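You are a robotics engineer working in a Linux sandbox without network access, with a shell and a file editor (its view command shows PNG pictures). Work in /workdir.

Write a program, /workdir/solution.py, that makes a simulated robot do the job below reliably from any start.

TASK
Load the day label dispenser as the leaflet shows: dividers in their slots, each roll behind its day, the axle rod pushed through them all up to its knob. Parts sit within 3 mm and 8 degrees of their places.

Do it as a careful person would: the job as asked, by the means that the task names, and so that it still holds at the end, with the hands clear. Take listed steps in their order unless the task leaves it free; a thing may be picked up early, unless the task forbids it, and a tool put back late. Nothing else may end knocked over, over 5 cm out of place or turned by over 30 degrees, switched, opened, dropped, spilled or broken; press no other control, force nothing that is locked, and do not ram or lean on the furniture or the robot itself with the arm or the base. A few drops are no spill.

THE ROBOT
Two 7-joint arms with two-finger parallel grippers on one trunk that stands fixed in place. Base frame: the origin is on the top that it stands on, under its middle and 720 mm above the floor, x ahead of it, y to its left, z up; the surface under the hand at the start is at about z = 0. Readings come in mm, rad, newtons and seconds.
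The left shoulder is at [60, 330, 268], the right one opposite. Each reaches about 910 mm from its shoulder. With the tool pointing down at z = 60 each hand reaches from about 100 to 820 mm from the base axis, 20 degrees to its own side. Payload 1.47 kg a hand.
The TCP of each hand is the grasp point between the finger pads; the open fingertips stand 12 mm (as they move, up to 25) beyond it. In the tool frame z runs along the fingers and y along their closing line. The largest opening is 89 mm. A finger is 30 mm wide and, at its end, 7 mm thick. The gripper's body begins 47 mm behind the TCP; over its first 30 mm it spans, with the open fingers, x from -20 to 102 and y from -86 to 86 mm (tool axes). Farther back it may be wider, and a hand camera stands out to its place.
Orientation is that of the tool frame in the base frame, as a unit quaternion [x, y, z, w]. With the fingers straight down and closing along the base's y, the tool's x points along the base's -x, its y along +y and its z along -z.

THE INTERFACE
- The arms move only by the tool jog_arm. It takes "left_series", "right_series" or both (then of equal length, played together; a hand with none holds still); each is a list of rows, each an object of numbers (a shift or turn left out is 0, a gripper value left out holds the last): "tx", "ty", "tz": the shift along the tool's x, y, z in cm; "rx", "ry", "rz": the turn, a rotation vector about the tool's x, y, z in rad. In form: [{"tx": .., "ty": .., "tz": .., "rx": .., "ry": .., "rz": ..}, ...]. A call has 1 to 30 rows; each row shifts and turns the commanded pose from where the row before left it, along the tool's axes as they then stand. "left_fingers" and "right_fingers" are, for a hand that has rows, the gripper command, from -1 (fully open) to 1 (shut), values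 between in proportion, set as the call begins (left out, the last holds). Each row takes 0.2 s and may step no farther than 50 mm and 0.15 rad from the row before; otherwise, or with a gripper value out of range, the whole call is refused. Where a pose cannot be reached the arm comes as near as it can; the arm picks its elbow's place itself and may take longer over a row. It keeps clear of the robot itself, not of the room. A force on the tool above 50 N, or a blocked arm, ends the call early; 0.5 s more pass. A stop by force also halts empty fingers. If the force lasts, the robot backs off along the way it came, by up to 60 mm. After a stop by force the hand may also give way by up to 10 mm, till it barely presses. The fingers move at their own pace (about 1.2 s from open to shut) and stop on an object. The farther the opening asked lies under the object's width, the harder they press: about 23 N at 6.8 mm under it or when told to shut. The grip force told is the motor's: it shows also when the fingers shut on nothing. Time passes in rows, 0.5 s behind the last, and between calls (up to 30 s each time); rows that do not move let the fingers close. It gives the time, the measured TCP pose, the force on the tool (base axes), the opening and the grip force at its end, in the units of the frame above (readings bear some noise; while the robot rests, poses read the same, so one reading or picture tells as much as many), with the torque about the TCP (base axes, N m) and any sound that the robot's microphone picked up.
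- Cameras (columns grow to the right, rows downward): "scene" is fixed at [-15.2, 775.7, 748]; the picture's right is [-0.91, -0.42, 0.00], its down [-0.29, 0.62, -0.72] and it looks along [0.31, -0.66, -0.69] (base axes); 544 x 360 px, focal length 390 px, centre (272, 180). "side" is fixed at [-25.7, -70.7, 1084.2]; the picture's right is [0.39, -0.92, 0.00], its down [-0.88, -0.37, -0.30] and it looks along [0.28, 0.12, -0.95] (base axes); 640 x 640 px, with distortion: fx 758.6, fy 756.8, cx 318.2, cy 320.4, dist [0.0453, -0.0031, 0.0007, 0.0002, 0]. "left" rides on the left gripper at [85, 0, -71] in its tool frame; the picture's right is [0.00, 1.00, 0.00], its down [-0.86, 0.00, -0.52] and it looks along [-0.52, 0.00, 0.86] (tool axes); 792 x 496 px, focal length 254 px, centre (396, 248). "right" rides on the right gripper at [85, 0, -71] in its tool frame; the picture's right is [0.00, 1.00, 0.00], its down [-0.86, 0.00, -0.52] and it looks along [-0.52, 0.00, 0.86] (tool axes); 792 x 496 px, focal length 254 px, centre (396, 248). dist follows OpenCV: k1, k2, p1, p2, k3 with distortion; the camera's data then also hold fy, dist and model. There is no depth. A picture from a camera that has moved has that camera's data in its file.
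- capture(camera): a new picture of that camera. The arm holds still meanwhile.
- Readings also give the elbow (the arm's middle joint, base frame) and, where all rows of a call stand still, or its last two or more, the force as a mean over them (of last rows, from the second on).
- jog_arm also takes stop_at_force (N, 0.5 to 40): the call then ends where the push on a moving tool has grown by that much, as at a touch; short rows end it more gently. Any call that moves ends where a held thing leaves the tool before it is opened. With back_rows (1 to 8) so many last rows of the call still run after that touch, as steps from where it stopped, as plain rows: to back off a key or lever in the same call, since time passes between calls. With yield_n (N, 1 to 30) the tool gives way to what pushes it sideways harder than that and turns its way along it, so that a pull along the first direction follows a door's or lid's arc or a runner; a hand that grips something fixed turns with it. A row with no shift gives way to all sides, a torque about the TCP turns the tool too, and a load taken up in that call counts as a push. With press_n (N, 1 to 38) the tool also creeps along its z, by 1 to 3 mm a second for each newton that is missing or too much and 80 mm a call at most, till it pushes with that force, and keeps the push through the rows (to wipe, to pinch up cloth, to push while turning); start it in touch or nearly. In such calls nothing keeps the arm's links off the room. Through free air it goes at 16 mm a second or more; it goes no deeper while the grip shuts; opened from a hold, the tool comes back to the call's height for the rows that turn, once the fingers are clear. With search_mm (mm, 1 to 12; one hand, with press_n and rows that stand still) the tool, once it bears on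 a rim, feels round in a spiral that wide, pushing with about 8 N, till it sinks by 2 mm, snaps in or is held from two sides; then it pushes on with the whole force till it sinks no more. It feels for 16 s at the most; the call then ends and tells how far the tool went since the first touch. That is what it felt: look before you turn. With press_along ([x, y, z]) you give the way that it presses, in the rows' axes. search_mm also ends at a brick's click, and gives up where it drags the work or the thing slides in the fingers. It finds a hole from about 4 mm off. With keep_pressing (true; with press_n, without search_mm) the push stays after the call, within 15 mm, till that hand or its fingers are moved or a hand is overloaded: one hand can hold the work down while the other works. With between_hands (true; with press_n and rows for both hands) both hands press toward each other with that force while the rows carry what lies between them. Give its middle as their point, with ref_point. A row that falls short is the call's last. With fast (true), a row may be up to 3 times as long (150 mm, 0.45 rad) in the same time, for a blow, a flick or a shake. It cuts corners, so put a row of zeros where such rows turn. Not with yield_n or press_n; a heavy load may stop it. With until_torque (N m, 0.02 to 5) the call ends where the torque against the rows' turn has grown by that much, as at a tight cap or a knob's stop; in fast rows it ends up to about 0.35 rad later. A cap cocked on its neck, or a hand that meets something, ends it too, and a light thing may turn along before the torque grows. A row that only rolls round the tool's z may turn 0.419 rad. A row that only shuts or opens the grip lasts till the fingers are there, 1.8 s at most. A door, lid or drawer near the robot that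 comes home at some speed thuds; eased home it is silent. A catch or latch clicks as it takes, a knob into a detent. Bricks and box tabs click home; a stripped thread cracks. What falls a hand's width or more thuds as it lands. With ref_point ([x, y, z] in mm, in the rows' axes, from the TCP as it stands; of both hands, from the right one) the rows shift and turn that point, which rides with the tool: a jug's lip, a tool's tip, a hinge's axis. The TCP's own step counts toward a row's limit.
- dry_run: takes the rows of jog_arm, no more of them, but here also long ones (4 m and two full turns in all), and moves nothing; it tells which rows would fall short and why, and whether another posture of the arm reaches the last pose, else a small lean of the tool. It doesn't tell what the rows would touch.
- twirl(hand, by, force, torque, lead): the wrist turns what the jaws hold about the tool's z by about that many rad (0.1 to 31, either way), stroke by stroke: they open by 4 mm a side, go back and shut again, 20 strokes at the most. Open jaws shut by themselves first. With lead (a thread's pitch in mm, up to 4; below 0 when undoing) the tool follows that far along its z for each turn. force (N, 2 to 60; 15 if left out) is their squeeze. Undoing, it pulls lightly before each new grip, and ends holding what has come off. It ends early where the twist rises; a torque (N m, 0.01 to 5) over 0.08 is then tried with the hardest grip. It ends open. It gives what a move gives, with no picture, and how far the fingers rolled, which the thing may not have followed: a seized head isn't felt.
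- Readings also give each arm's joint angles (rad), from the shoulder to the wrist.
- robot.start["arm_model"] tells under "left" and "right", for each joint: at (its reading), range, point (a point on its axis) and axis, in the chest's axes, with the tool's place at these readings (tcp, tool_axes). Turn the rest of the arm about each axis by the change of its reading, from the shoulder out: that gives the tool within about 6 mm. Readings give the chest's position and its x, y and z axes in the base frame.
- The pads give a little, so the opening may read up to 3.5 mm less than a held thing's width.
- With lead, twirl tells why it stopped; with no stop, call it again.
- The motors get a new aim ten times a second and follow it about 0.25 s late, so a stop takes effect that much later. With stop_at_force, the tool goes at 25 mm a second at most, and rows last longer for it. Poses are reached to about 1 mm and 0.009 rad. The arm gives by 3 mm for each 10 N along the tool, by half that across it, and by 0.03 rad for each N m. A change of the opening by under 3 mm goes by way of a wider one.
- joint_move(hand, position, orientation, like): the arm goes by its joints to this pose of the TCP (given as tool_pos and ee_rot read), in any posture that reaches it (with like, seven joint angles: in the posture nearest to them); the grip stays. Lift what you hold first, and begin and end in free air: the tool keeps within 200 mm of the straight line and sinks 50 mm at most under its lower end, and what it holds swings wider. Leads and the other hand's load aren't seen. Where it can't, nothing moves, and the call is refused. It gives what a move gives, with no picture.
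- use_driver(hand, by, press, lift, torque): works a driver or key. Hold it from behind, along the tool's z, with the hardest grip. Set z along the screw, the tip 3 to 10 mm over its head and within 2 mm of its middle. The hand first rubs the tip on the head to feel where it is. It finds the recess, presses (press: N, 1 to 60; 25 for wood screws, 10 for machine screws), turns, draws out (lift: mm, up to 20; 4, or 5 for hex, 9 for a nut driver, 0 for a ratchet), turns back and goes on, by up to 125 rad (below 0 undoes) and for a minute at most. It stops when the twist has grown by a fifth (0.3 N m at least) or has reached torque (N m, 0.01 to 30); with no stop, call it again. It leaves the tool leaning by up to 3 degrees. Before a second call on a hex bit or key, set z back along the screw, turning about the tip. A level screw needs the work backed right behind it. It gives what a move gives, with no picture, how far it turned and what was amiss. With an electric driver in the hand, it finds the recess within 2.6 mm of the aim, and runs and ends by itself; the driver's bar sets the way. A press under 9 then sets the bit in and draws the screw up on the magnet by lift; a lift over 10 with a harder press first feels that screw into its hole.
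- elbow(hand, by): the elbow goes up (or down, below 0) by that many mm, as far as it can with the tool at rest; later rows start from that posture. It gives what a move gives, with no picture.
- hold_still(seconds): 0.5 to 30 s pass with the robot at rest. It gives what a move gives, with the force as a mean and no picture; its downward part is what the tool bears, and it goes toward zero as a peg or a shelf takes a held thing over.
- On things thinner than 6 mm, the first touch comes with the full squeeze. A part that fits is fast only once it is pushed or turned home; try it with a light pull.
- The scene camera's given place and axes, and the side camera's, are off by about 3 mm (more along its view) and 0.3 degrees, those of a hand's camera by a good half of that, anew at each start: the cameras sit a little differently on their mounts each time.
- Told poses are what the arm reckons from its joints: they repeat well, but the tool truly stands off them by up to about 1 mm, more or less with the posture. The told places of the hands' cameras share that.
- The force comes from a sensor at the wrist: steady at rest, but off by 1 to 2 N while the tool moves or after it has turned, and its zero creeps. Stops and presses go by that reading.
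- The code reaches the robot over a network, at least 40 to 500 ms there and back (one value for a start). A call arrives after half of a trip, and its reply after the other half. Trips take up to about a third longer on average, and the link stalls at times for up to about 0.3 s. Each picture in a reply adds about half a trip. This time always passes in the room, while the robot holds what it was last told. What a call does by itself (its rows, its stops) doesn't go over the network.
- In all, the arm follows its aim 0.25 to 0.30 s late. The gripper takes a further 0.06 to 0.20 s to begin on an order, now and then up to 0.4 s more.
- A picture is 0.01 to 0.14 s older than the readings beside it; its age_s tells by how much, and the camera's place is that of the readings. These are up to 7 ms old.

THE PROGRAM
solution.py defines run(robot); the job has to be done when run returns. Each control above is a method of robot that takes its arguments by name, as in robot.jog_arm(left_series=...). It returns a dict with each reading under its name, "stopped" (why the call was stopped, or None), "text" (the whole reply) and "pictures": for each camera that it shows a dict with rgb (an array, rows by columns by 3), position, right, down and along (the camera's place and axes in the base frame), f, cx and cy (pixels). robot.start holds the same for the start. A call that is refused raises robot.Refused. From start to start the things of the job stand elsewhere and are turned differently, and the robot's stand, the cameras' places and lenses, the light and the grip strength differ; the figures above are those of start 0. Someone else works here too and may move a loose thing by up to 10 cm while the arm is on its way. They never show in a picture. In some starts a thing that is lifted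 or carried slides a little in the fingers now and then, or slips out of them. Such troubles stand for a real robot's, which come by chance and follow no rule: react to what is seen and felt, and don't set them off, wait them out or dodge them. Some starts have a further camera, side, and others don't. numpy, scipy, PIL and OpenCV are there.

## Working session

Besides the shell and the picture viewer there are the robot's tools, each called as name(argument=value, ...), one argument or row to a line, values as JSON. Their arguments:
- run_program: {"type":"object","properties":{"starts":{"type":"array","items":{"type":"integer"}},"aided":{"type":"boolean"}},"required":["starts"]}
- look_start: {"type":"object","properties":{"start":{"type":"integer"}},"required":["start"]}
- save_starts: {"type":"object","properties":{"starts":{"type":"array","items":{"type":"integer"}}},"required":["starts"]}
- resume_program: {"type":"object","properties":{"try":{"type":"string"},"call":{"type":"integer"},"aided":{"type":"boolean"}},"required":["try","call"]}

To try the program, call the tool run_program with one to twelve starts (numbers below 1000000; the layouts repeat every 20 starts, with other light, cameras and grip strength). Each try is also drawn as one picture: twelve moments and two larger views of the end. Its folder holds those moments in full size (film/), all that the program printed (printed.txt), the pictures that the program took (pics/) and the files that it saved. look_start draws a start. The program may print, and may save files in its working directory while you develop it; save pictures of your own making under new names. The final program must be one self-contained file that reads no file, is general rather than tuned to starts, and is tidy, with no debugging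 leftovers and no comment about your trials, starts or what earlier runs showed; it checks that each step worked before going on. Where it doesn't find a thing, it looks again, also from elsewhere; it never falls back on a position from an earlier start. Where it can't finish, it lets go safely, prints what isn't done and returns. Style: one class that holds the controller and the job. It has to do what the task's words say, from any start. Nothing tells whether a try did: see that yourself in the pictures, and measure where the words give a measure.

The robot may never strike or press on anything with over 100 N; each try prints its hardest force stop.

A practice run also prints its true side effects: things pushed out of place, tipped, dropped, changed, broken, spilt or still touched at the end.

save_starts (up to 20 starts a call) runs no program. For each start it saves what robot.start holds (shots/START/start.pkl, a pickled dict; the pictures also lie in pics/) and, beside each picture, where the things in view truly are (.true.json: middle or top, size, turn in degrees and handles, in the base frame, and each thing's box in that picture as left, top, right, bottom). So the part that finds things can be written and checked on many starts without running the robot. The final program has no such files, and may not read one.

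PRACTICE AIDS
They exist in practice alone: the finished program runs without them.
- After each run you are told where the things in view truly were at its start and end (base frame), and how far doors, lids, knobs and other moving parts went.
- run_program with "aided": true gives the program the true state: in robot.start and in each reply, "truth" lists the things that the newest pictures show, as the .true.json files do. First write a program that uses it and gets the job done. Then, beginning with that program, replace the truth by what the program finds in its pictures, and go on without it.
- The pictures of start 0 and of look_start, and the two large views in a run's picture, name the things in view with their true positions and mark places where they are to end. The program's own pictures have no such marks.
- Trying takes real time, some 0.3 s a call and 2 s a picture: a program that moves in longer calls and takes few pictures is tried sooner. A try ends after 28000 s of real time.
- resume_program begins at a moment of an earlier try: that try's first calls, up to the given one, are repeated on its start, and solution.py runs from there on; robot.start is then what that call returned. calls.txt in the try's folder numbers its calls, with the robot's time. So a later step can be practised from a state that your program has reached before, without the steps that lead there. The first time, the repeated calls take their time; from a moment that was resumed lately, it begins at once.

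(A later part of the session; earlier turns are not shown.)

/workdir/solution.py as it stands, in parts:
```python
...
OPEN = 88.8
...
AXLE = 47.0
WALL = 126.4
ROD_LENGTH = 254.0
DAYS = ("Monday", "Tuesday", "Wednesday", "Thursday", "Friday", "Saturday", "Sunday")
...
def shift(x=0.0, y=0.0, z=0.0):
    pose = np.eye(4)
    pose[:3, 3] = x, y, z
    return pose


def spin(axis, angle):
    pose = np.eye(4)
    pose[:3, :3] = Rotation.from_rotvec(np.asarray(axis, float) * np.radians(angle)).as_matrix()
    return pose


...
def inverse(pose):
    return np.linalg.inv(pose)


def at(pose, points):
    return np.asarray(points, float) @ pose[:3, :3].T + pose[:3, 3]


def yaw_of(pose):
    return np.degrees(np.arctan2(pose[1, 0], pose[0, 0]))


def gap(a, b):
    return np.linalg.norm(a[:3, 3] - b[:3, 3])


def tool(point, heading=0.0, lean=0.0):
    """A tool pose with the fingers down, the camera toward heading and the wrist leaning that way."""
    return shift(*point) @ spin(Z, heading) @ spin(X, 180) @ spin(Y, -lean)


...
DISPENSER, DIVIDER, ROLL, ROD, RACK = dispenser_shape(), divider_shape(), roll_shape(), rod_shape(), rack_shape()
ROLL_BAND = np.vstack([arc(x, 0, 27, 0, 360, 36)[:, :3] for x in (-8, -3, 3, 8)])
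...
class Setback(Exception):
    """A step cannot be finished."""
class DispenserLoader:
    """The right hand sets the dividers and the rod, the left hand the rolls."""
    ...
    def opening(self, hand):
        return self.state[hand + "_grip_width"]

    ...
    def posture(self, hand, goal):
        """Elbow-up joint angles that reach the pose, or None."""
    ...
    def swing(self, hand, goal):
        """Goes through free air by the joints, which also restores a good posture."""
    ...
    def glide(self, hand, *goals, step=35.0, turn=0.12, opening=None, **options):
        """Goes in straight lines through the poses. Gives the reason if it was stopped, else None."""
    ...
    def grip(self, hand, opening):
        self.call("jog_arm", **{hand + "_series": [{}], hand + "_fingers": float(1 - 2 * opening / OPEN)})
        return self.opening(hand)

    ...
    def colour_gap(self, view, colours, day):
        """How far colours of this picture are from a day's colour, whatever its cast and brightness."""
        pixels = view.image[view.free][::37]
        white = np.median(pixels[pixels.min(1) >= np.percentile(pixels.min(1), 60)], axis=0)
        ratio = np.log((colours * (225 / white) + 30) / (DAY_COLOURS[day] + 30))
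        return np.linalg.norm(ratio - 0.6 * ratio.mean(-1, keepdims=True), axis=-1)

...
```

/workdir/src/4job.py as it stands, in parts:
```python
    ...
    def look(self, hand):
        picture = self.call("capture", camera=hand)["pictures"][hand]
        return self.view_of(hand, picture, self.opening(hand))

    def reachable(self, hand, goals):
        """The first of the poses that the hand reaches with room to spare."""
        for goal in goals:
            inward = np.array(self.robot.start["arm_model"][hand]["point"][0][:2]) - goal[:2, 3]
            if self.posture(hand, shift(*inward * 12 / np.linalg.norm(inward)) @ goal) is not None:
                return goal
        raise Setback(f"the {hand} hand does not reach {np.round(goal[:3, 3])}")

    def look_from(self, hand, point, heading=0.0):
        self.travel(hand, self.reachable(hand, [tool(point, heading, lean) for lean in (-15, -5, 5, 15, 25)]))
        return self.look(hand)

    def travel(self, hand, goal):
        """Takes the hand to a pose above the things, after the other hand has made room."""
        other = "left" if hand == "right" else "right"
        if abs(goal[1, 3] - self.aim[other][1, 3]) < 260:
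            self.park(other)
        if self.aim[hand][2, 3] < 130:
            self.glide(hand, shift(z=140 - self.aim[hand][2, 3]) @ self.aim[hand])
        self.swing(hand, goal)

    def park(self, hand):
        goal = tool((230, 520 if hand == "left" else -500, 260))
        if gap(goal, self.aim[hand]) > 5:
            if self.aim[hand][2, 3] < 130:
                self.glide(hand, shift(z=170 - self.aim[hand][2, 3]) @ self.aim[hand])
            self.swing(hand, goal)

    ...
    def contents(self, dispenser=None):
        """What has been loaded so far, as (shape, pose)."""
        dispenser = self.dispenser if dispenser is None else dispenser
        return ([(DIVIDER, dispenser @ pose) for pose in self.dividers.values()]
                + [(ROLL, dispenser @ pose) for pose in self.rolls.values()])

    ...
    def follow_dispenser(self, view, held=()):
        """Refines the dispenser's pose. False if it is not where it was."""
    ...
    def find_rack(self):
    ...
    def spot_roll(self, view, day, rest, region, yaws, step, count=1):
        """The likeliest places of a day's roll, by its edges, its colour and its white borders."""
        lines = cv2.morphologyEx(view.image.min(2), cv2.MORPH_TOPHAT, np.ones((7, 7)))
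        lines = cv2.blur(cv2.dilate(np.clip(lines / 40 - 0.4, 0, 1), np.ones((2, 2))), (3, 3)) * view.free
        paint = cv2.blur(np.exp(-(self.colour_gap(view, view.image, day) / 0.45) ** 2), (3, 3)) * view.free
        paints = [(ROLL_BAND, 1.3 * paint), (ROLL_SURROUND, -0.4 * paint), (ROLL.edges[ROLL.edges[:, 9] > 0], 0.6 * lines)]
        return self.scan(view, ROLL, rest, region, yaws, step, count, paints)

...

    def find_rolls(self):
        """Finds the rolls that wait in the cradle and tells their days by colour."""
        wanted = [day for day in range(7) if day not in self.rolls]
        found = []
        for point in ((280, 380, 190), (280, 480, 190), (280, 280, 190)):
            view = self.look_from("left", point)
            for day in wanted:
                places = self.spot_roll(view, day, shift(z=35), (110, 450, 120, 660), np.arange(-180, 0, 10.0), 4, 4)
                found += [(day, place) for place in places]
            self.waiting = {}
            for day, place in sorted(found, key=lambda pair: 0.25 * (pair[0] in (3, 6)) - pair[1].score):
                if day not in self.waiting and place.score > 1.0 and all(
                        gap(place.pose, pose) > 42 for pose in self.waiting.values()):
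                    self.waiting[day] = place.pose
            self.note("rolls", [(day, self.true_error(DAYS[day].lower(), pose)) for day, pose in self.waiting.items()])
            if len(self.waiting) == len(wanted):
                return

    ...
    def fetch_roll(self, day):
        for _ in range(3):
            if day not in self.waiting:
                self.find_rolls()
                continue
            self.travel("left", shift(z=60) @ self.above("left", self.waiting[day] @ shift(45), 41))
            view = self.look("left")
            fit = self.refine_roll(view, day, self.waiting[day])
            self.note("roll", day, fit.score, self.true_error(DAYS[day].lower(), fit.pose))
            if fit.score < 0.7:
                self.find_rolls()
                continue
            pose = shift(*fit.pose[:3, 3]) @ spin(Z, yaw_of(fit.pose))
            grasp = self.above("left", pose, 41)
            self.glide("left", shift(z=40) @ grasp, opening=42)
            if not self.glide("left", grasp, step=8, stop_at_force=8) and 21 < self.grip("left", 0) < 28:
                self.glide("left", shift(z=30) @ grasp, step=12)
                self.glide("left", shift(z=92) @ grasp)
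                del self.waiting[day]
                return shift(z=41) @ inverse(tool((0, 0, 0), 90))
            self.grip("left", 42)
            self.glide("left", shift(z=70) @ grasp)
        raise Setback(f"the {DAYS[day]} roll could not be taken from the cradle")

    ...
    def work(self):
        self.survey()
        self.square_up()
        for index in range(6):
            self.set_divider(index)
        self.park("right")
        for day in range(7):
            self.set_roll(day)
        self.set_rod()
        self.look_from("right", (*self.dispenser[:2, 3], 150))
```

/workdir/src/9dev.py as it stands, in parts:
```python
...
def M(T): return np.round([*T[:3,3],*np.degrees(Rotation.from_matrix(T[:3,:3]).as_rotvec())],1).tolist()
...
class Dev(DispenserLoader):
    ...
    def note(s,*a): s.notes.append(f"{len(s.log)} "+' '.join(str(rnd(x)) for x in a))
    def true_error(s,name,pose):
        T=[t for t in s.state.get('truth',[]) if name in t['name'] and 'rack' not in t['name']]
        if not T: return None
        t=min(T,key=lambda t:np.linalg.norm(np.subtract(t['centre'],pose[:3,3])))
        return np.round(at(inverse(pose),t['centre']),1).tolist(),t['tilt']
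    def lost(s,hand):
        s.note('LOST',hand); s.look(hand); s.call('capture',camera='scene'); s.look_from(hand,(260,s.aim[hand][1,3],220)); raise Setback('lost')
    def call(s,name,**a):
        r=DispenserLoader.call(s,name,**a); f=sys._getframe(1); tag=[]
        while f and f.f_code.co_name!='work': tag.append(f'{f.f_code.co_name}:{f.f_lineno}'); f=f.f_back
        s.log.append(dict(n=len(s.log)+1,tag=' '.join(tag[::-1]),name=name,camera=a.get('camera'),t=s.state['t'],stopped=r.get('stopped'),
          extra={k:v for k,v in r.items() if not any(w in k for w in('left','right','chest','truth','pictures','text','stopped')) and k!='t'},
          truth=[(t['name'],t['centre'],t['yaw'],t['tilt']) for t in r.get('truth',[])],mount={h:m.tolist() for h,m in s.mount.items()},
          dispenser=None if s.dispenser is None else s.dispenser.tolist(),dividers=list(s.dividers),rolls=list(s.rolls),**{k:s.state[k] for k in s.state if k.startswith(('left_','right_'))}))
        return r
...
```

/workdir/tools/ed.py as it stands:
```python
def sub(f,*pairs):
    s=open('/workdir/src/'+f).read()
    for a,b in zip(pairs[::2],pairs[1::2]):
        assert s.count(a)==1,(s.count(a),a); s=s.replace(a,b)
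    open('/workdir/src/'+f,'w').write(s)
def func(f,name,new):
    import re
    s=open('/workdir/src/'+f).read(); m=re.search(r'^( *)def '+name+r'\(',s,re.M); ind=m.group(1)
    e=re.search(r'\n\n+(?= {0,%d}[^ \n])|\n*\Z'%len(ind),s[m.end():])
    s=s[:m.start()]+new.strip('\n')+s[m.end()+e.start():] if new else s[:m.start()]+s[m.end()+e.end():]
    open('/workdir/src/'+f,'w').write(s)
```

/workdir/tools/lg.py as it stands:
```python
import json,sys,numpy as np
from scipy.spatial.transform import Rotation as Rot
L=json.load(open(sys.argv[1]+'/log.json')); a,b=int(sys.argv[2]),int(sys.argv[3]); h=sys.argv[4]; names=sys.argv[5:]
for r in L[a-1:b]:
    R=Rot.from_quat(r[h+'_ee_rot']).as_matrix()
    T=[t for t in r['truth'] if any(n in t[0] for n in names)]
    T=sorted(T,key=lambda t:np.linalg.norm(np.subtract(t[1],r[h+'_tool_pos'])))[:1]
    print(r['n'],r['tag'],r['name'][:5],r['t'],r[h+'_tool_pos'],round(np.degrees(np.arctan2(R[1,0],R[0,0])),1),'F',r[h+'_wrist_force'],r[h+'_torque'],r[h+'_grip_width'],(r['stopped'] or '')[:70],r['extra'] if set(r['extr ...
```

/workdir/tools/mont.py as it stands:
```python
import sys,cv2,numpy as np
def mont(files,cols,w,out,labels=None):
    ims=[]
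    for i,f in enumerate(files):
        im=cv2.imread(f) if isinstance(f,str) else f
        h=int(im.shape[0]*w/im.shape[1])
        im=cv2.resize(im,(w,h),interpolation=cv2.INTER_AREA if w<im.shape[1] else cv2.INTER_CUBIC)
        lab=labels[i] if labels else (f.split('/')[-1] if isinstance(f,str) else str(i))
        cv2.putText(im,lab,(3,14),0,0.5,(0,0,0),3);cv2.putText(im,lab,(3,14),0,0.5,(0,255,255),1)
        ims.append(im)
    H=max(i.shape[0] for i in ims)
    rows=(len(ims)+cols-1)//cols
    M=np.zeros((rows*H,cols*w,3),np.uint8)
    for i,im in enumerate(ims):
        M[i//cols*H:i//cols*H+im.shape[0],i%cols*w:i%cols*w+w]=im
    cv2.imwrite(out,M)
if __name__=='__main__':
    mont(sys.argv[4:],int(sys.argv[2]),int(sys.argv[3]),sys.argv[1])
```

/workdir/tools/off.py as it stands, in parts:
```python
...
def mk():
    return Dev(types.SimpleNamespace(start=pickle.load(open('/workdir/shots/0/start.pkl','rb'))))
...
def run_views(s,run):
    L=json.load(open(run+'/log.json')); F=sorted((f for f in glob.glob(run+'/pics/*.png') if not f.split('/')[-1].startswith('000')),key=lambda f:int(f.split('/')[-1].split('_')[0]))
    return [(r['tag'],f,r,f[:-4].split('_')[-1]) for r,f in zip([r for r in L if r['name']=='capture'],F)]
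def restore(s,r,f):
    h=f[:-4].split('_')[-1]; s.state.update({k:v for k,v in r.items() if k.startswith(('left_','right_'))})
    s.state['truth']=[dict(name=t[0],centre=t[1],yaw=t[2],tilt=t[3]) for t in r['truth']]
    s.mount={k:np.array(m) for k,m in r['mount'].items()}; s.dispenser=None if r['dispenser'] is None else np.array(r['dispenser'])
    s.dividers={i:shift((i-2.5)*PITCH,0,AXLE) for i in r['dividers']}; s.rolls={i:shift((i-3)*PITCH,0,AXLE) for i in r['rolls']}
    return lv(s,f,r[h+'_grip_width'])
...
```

View /workdir/tmp/m.png

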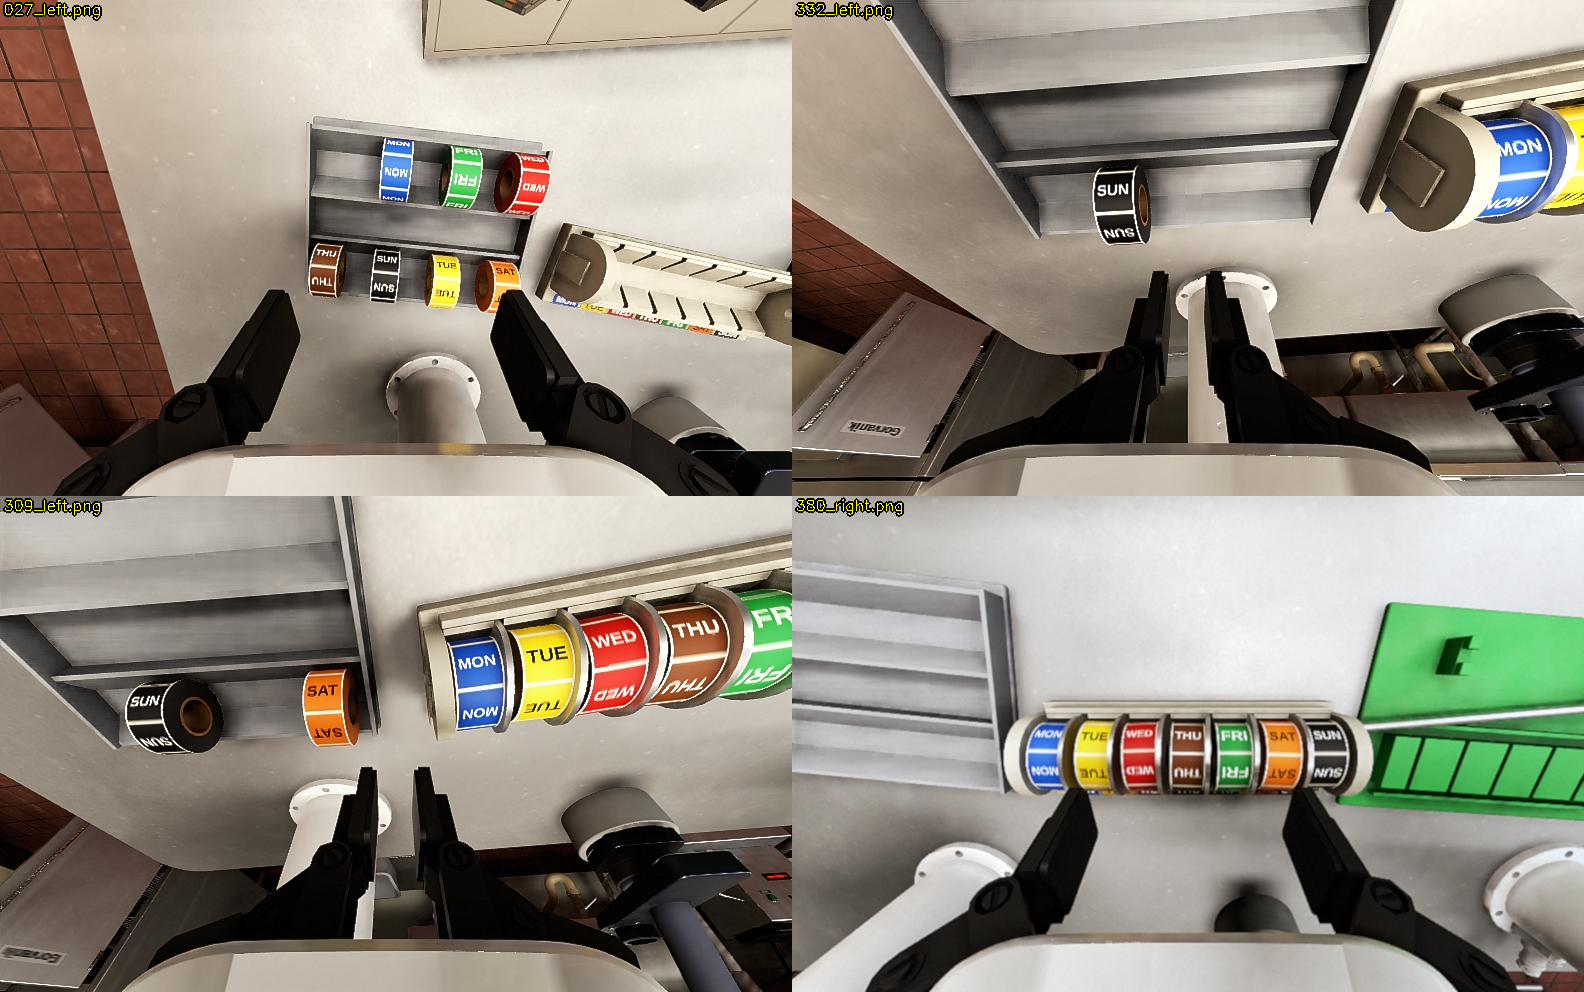

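```bash
cd /workdir; python3 tools/mont.py tmp/m.png 2 792 runs/011_start41/pics/{355_right,362_left,363_right,369_right}.png; python3 tools/lg.py runs/011_start41 313 330 right rod | cut -c1-250
```

```text
313 set_rod:845 look:486 captu 458.9 [302.8, -326.5, 139.8] 85.5 F [0.1, 0.0, 0.4] [-0.01, 0.04, 0.0] 59.6   [([311.0, -232.0, 28.0], 176.0, 90)]
314 set_rod:849 glide:270 jog_a 460.4 [303.1, -326.1, 80.2] 85.5 F [0.1, -0.1, 0.7] [0.01, 0.02, 0.01] 29.7   [([311.0, -232.0, 28.0], 176.0, 90)]
315 set_rod:850 glide:270 jog_a 462.7 [303.2, -326.6, 39.5] 85.5 F [-0.1, 0.1, 0.1] [-0.02, -0.02, 0.0] 29.7   [([311.0, -232.0, 28.0], 176.0, 90)]
316 set_rod:851 grip:288 jog_a 464.5 [303.2, -326.6, 39.5] 86.0 F [-0.1, -0.1, 0.0] [0.0, -0.03, -0.04] 8.4   [([310.0, -232.0, 28.0], 176.0, 90)]
317 set_rod:852 glide:270 jog_a 465.8 [303.8, -327.0, 60.3] 86.0 F [-0.1, 0.1, -0.2] [-0.04, 0.0, 0.0] 8.4   [([311.0, -232.0, 49.0], 176.0, 90)]
318 set_rod:858 glide:270 jog_a 468.0 [243.7, -295.6, 57.7] 90.0 F [-0.5, -0.4, -0.7] [0.02, -0.05, -0.02] 8.4   [([238.0, -201.0, 43.0], -176.0, 88)]
319 set_rod:861 swing:248 joint 470.9 [244.0, -296.0, 58.3] 90.0 F [-0.3, -0.6, -0.5] [0.05, -0.05, -0.03] 8.4   [([239.0, -201.0, 43.0], -176.0, 88)]
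320 set_rod:862 look:486 captu 470.9 [244.0, -296.0, 58.3] 90.0 F [-0.3, -0.6, -0.5] [0.05, -0.05, -0.03] 8.4   [([239.0, -201.0, 43.0], -176.0, 88)]
321 set_rod:862 look:486 captu 470.9 [244.0, -296.0, 58.3] 90.0 F [-0.3, -0.6, -0.5] [0.05, -0.05, -0.03] 8.4   [([239.0, -201.0, 43.0], -176.0, 88)]
322 set_rod:865 park:514 glide:270 jog_a 472.7 [244.0, -296.0, 58.2] 90.0 F [-0.1, -0.7, -0.8] [0.06, 0.0, -0.03] 8.4   [([239.0, -201.0, 43.0], -176.0, 88)]
323 set_rod:865 park:515 swing:248 joint 475.5 [244.0, -296.0, 58.3] 90.0 F [0.0, -0.7, -0.8] [0.07, 0.01, -0.03] 8.4   [([239.0, -201.0, 43.0], -176.0, 88)]
324 set_rod:867 glide:270 jog_a 477.8 [244.1, -278.4, 57.7] 90.0 F [0.0, -0.3, -0.2] [-0.02, -0.02, -0.01] 8.4 stopped in row 7 (right hand): the force on the tool changed by as muc  [([239.0, -183.0, 43.0], -176.0, 88)]
325 set_rod:867 glide:270 jog_a 478.9 [243.6, -278.2, 58.0] 90.0 F [-0.4, 0.5, -0.5] [-0.09, -0.07, 0.02] 8.4 stopped in row 2 (right hand): the force on the tool changed by as muc  [([238.0, -183.0, 43.0], -176.0, 88)]
326 set_rod:871 look:486 captu 478.9 [243.6, -278.2, 58.0] 90.0 F [-0.4, 0.5, -0.5] [-0.09, -0.07, 0.02] 8.4   [([238.0, -183.0, 43.0], -176.0, 88)]
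327 set_rod:867 glide:270 jog_a 480.4 [243.9, -276.6, 57.8] 90.0 F [0.1, -0.2, -0.5] [-0.07, -0.01, -0.02] 8.4 stopped in row 2 (right hand): the force on the tool changed by as muc  [([239.0, -182.0, 43.0], -176.0, 88)]
328 set_rod:872 grip:288 jog_a 481.8 [243.8, -276.6, 57.7] 90.0 F [0.2, 0.2, 0.1] [-0.03, 0.01, 0.01] 30.4   [([243.0, -183.0, 29.0], -179.0, 90)]
329 set_rod:873 glide:270 jog_a 483.0 [243.4, -276.9, 107.8] 90.1 F [0.1, -0.1, -0.1] [0.01, 0.02, 0.0] 30.4   [([267.0, -182.0, 22.0], 5.0, 91)]
330 set_rod:876 glide:270 jog_a 484.7 [238.9, -131.1, 114.6] 90.0 F [0.2, 0.4, -0.1] [-0.05, 0.02, 0.01] 0.0   [([267.0, -182.0, 22.0], 5.0, 91)]
```

View /workdir/tmp/m.png

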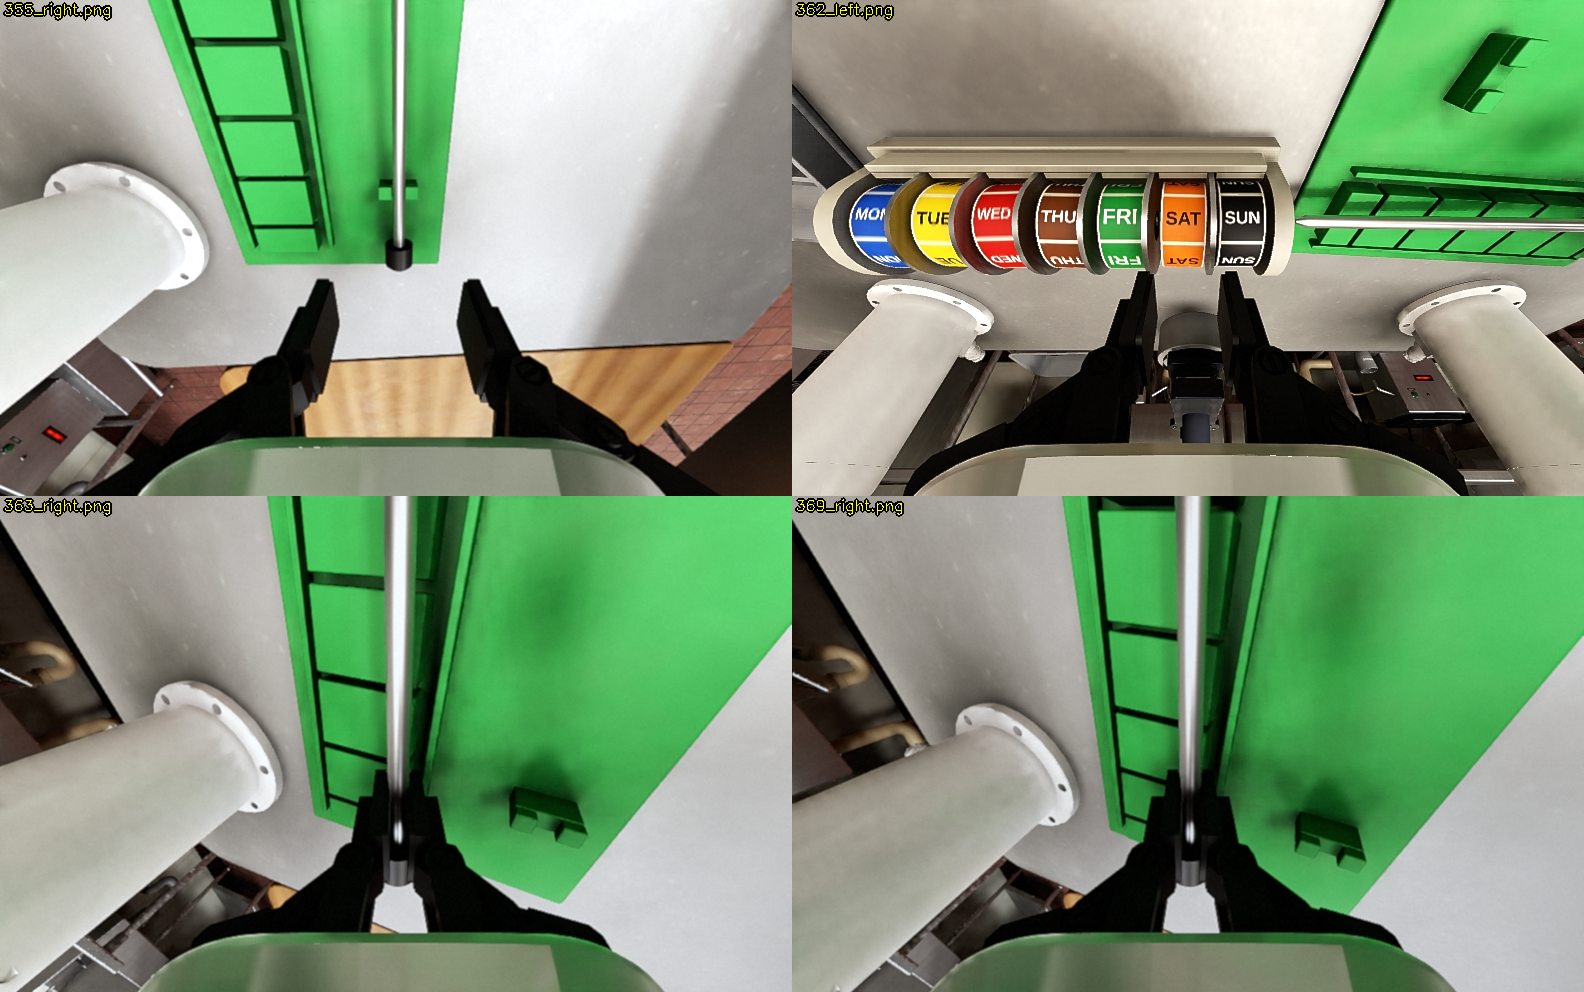

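```bash
cd /workdir; cat > tmp/e.py <<'E'
exec(open('/workdir/tools/ed.py').read())
func('4job.py','look_from','''
    def look_from(self, hand, point, heading=0.0):
        self.travel(hand, self.reachable(hand, [tool(point, heading, lean) for lean in (-15, -5, 5, 15, 25)]))
        return self.look(hand)

    def look_at(self, hand, x, y, distance, heading=0.0):
        """A picture, as straight from above as the arm allows, with this place on the table well clear of the fingers."""
        stand = spin(Y, 18) @ shift(-85, 0, 71 - distance)
        stand[:3, :3] = np.eye(3)
        stand[:3, 3] = -85 + distance * np.sin(np.radians(18)), 0, 71 - distance * np.cos(np.radians(18))
        self.travel(hand, self.reachable(hand, [tool((x, y, 20), heading, lean) @ stand for lean in (-15, -5, 5, 15, 25)]))
        if self.opening(hand) < OPEN - 5:
            self.grip(hand, OPEN)
        return self.look(hand)
''')
sub('4job.py','''        stand = spin(Y, 18) @ shift(-85, 0, 71 - distance)
        stand[:3, :3] = np.eye(3)
        stand[:3, 3] = -85 + distance * np.sin(np.radians(18)), 0, 71 - distance * np.cos(np.radians(18))
''','''        stand = shift(0.31 * distance - 85, 0, 71 - 0.95 * distance)
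''')
func('4job.py','find_rolls','''
    def day_of(self, view, pose, others=()):
        """The day whose colour a roll at this pose shows, or None."""
        colour = self.colour(view, pose, ROLL_BAND, [(ROLL, pose), *others])
        if colour is None:
            return None
        gaps = [self.colour_gap(view, colour, day) for day in range(7)]
        return int(np.argmin(gaps))

    def in_dispenser(self, pose):
        x, y, _ = at(inverse(self.dispenser), pose[:3, 3])
        return abs(x) < WALL + 5 and abs(y) < 50

    def find_rolls(self):
        """Finds the rolls that wait in the cradle and tells their days by colour."""
        wanted = [day for day in range(7) if day not in self.rolls]
        found = []
        for x, y in ((275, 390), (275, 490), (275, 290)):
            view = self.look_at("left", x, y, 250)
            for day in wanted:
                places = self.spot_roll(view, day, shift(z=35), (110, 450, 120, 660), np.arange(-180, 0, 10.0), 4, 4)
                found += [(day, place) for place in places
                          if not self.in_dispenser(place.pose) and self.day_of(view, place.pose) == day]
            self.waiting = {}
            for day, place in sorted(found, key=lambda pair: 0.25 * (pair[0] in (3, 6)) - pair[1].score):
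                if day not in self.waiting and place.score > 1.0 and all(
                        gap(place.pose, pose) > 42 for pose in self.waiting.values()):
                    self.waiting[day] = place.pose
            self.note("rolls", [(day, self.true_error(DAYS[day].lower(), pose)) for day, pose in self.waiting.items()])
            if len(self.waiting) == len(wanted):
                return
''')
func('4job.py','set_rod','''
    def axle(self, out):
        """The pose of the rod with its knob that far from the wall."""
        return self.dispenser @ shift(WALL + out, 0, AXLE)

    def fetch_rod(self):
        view = self.find_rack()
        rod = self.fit([view], ROD, self.rack @ shift(115, 94.3, 28), (4, 2, 0.5, 0, 0.3, 1), [(RACK, self.rack)]).pose
        hold = tool((-19, 0, 10), 180)
        self.travel("right", shift(z=100) @ rod @ hold)
        self.grip("right", 60)
        view = self.look("right")
        fit = self.fit([view], ROD, rod, (3, 2, 0.5, 0, 0.3, 0.5), [(RACK, self.rack)])
        self.note("rod", fit.share, M(inverse(rod) @ fit.pose), self.true_error("rod", fit.pose @ shift(-117)))
        grasp = shift(*fit.pose[:3, 3]) @ spin(Z, yaw_of(fit.pose)) @ hold
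        self.glide("right", shift(z=40) @ grasp, opening=30)
        self.glide("right", grasp, step=8, stop_at_force=8)
        self.note("rod grip", self.grip("right", 0))
        self.glide("right", shift(z=20) @ grasp, step=8)
        self.glide("right", shift(z=50) @ grasp)
        return inverse(hold)

    def see_held_rod(self, held):
        """The pose of the rod in the right hand as the left camera sees it."""
        view, pose = self.look("left"), self.pose("right") @ held
        self.note("follow", self.follow_dispenser(view))
        others = [(DISPENSER, self.dispenser), *self.contents()]
        fits = [self.fit([view], ROD, pose @ shift(-19) @ spin(Y, tilt) @ shift(19), (0.5, 0.2, 1, 0, 0.5, 0.1), others, reach=3)
                for tilt in np.arange(-9, 4, 0.75)]
        best = max(fits, key=lambda fit: fit.hits)
        self.note("held rod", best.share, best.count, M(inverse(pose) @ best.pose), self.true_error("rod", best.pose @ shift(-117)),
                  [fit.hits for fit in fits])
        return inverse(self.pose("right")) @ best.pose

    def set_rod(self):
        if not self.follow_dispenser(self.look_at("right", *self.dispenser[:2, 3], 230)):
            self.lost("right")
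        held = self.fetch_rod()
        lean, clear = spin(X, -20), ROD_LENGTH + 15
        self.glide("right", shift(z=25) @ self.axle(clear) @ lean @ inverse(held), step=20)
        for y, z in ((0, 0), (0, 0), (0, 3), (0, -3), (3, 0), (-3, 0)):
            self.glide("right", self.axle(clear) @ lean @ inverse(held), step=20)
            if self.opening("right") < 5:
                self.lost("right")
            self.swing("left", self.dispenser @ tool((100, -25, 130), -90, 5))
            self.grip("left", OPEN)
            for _ in range(3):
                seen = self.see_held_rod(held)
                change, held = gap(seen @ shift(-ROD_LENGTH), held @ shift(-ROD_LENGTH)), seen
                self.glide("right", self.axle(clear) @ shift(0, y, z) @ lean @ inverse(held), step=10, turn=0.03)
                if change < 1.5:
                    break
            stop = self.glide("right", self.axle(ROD_LENGTH - 20) @ shift(0, y, z) @ lean @ inverse(held), step=3, stop_at_force=4)
            self.note("rod in", stop, self.state["right_wrist_force"], self.true_error("rod", self.axle(ROD_LENGTH - 20) @ shift(-117)))
            if not stop:
                break
        else:
            raise Setback("the rod does not find the hole")
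        self.look("left")
        self.park("left")
        for out in (190, 130, 80, 38):
            stop = self.glide("right", self.axle(out) @ lean @ inverse(held), step=4, stop_at_force=5)
            self.note("rod at", out, stop, self.state["right_wrist_force"], self.true_error("rod", self.axle(out) @ shift(-117)))
            if self.opening("right") < 5 or stop:
                self.lost("right")
        self.grip("right", 30)
        self.glide("right", shift(z=50) @ self.aim["right"])
        push = tool((20 + 15, 0, 18), 180)
        self.glide("right", shift(z=50) @ self.axle(50) @ push, opening=0)
        self.look("right")
        self.glide("right", self.axle(50) @ push, step=8, stop_at_force=5)
        stop = self.glide("right", self.axle(-3) @ push, step=3, stop_at_force=4)
        self.note("pushed", stop, M(inverse(self.axle(0) @ push) @ self.pose("right"))[:3], self.true_error("rod", self.axle(0) @ shift(-117)))
        self.glide("right", self.axle(10) @ push, shift(z=90) @ self.axle(10) @ push, opening=OPEN)
        self.look("right")
''')
sub('4job.py','self.look_from("right", (*self.dispenser[:2, 3], 150))','self.look_at("right", *self.dispenser[:2, 3], 200)',
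'''            self.note("roll", day, fit.score, self.true_error(DAYS[day].lower(), fit.pose))
            if fit.score < 0.7:''','''            self.note("roll", day, fit.score, self.day_of(view, fit.pose), self.true_error(DAYS[day].lower(), fit.pose))
            if fit.score < 1.0:''')
sub('9dev.py','''    def lost(s,hand):
        s.note('LOST',hand); s.look(hand); s.call('capture',camera='scene'); s.look_from(hand,(260,s.aim[hand][1,3],220)); raise Setback('lost')
''','''    def lost(s,hand):
        s.note('LOST',hand); s.look(hand); s.call('capture',camera='scene'); raise Setback('lost at call %d in %s'%(len(s.log),s.log[-3]['tag']))
    def find_rolls(s):
        DispenserLoader.find_rolls(s)
        for d in range(7):
            T=[t for t in s.state.get('truth',[]) if DAYS[d].lower() in t['name']]
            if T and d not in s.rolls and (d not in s.waiting or gap(s.waiting[d],shift(*T[0]['centre']))>12):
                s.note('OVERRIDE',d); s.waiting[d]=shift(*T[0]['centre'])@spin(Z,-90)
''')
E
python3 tmp/e.py; cat src/[1-9]*.py > solution.py; cat > tmp/a.py <<'E'
exec(open('/workdir/tools/off.py').read())
s=mk()
d=250; stand = shift(0.31 * d - 85, 0, 71 - 0.95 * d)
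for h,x,y in (('left',275,390),('left',275,490),('left',275,290),('right',240,80)):
    g=s.reachable(h,[tool((x,y,20),0,l)@stand for l in (-15,-5,5,15,25)]); print(M(g))
for yy in (40,80,120):
    D=shift(240,yy)@spin(Z,-90); print(s.posture('left',D@tool((100,-25,130),-90,5)))
print(s.robot.start['arm_model']['left']['range'])
for run in ('runs/011_start41','runs/011_start42'):
  for t,f,r,h in run_views(s,run):
    if 'fetch_roll' in t or 'find_rolls' in t:
        v=restore(s,r,f); out=[]
        for day in range(7):
            T=[t for t in s.state['truth'] if DAYS[day].lower() in t['name']]
            if T and day not in s.rolls:
                p=shift(*T[0]['centre'])@spin(Z,-93); c=s.colour(v,p,ROLL_BAND,[(ROLL,p)])
                if c is not None:
                    g=np.array([s.colour_gap(v,c,k) for k in range(7)]); out.append((day,round(g[day],2),round(np.delete(g,day).min(),2)))
        print(f[-14:],[tuple(map(float,o)) for o in out])
E
python3 tmp/a.py
```

```text
[253.0, 390.0, 185.2, 179.8, 0.0, 7.9]
[224.7, 490.0, 178.9, 178.5, 0.0, 23.5]
[253.0, 290.0, 185.2, 179.8, 0.0, 7.9]
[189.7, 80.0, 178.9, 178.5, 0.0, 23.5]
[ 1.22519958e+00 -4.18980810e-02  1.41855897e-05  2.40224667e+00
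 -1.20148290e-01  7.55013104e-01 -1.82997900e+00]
[ 1.18878438e+00 -1.62429751e-01  1.80492104e-05  2.53262692e+00
 -1.20362593e-01  7.42123726e-01 -1.86516908e+00]
[ 1.14506148e+00 -2.90646394e-01  2.50947205e-05  2.65536541e+00
 -1.17583351e-01  7.44102839e-01 -1.91132498e+00]
[[-3.05433, 3.05433], [-2.02458, 2.05949], [-3.05433, 3.05433], [-0.05236, 3.15905], [-3.05433, 3.05433], [-1.65806, 3.10669], [-3.05433, 3.05433]]
s/027_left.png [(0.0, 0.24, 0.71), (1.0, 0.14, 0.25), (2.0, 0.18, 0.42), (3.0, 0.12, 0.48), (4.0, 0.25, 0.59), (5.0, 0.36, 0.34), (6.0, 0.12, 0.47)]
s/030_left.png [(0.0, 0.18, 0.83), (1.0, 0.17, 0.27), (2.0, 0.23, 0.4), (3.0, 0.07, 0.53), (4.0, 0.25, 0.63), (5.0, 0.14, 0.33), (6.0, 0.15, 0.43)]
s/191_left.png [(0.0, 0.22, 0.88), (1.0, 0.33, 0.38), (2.0, 0.11, 0.46), (4.0, 0.28, 0.58), (5.0, 0.75, 0.43), (6.0, 0.27, 0.64)]
s/215_left.png [(1.0, 0.12, 0.22), (2.0, 0.15, 0.6), (3.0, 0.15, 0.47), (4.0, 0.09, 0.65), (5.0, 0.25, 0.42), (6.0, 0.24, 0.63)]
s/238_left.png [(2.0, 0.12, 0.53), (3.0, 0.2, 0.55), (4.0, 0.29, 0.56), (6.0, 0.31, 0.64)]
s/262_left.png [(3.0, 0.3, 0.51), (4.0, 0.13, 0.81), (5.0, 0.07, 0.31), (6.0, 0.25, 0.62)]
s/286_left.png [(4.0, 0.17, 0.61), (5.0, 0.6, 0.49), (6.0, 0.44, 0.77)]
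s/309_left.png [(5.0, 0.26, 0.49), (6.0, 0.3, 0.59)]
s/332_left.png [(6.0, 0.32, 0.64)]
s/026_left.png [(0.0, 0.12, 0.81), (1.0, 0.12, 0.24), (2.0, 0.11, 0.52), (3.0, 0.18, 0.47), (4.0, 0.22, 0.57), (5.0, 0.15, 0.39), (6.0, 0.08, 0.54)]
s/186_left.png [(0.0, 0.05, 0.9), (1.0, 0.32, 0.3), (2.0, 0.12, 0.55), (4.0, 0.07, 0.7), (5.0, 0.62, 0.53), (6.0, 0.35, 0.71)]
s/203_left.png [(1.0, 0.34, 0.46), (2.0, 0.18, 0.64), (3.0, 0.24, 0.49), (4.0, 0.37, 0.58), (5.0, 0.33, 0.54), (6.0, 0.35, 0.7)]
s/221_left.png [(2.0, 0.19, 0.64), (3.0, 0.22, 0.53), (4.0, 0.12, 0.66), (6.0, 0.33, 0.68)]
s/238_left.png []
s/240_left.png [(3.0, 0.1, 0.53), (4.0, 0.23, 0.63), (5.0, 0.14, 0.39), (6.0, 0.16, 0.59)]
s/243_left.png [(3.0, 0.3, 0.5), (4.0, 0.18, 0.83), (5.0, 0.19, 0.37), (6.0, 0.26, 0.62)]
s/266_left.png [(4.0, 0.14, 0.67), (5.0, 0.48, 0.55), (6.0, 0.47, 0.83)]
s/290_left.png [(5.0, 0.27, 0.44), (6.0, 0.25, 0.61)]
s/296_left.png [(5.0, 0.27, 0.43), (6.0, 0.28, 0.58)]
s/302_left.png [(5.0, 0.25, 0.42), (6.0, 0.24, 0.59)]
```

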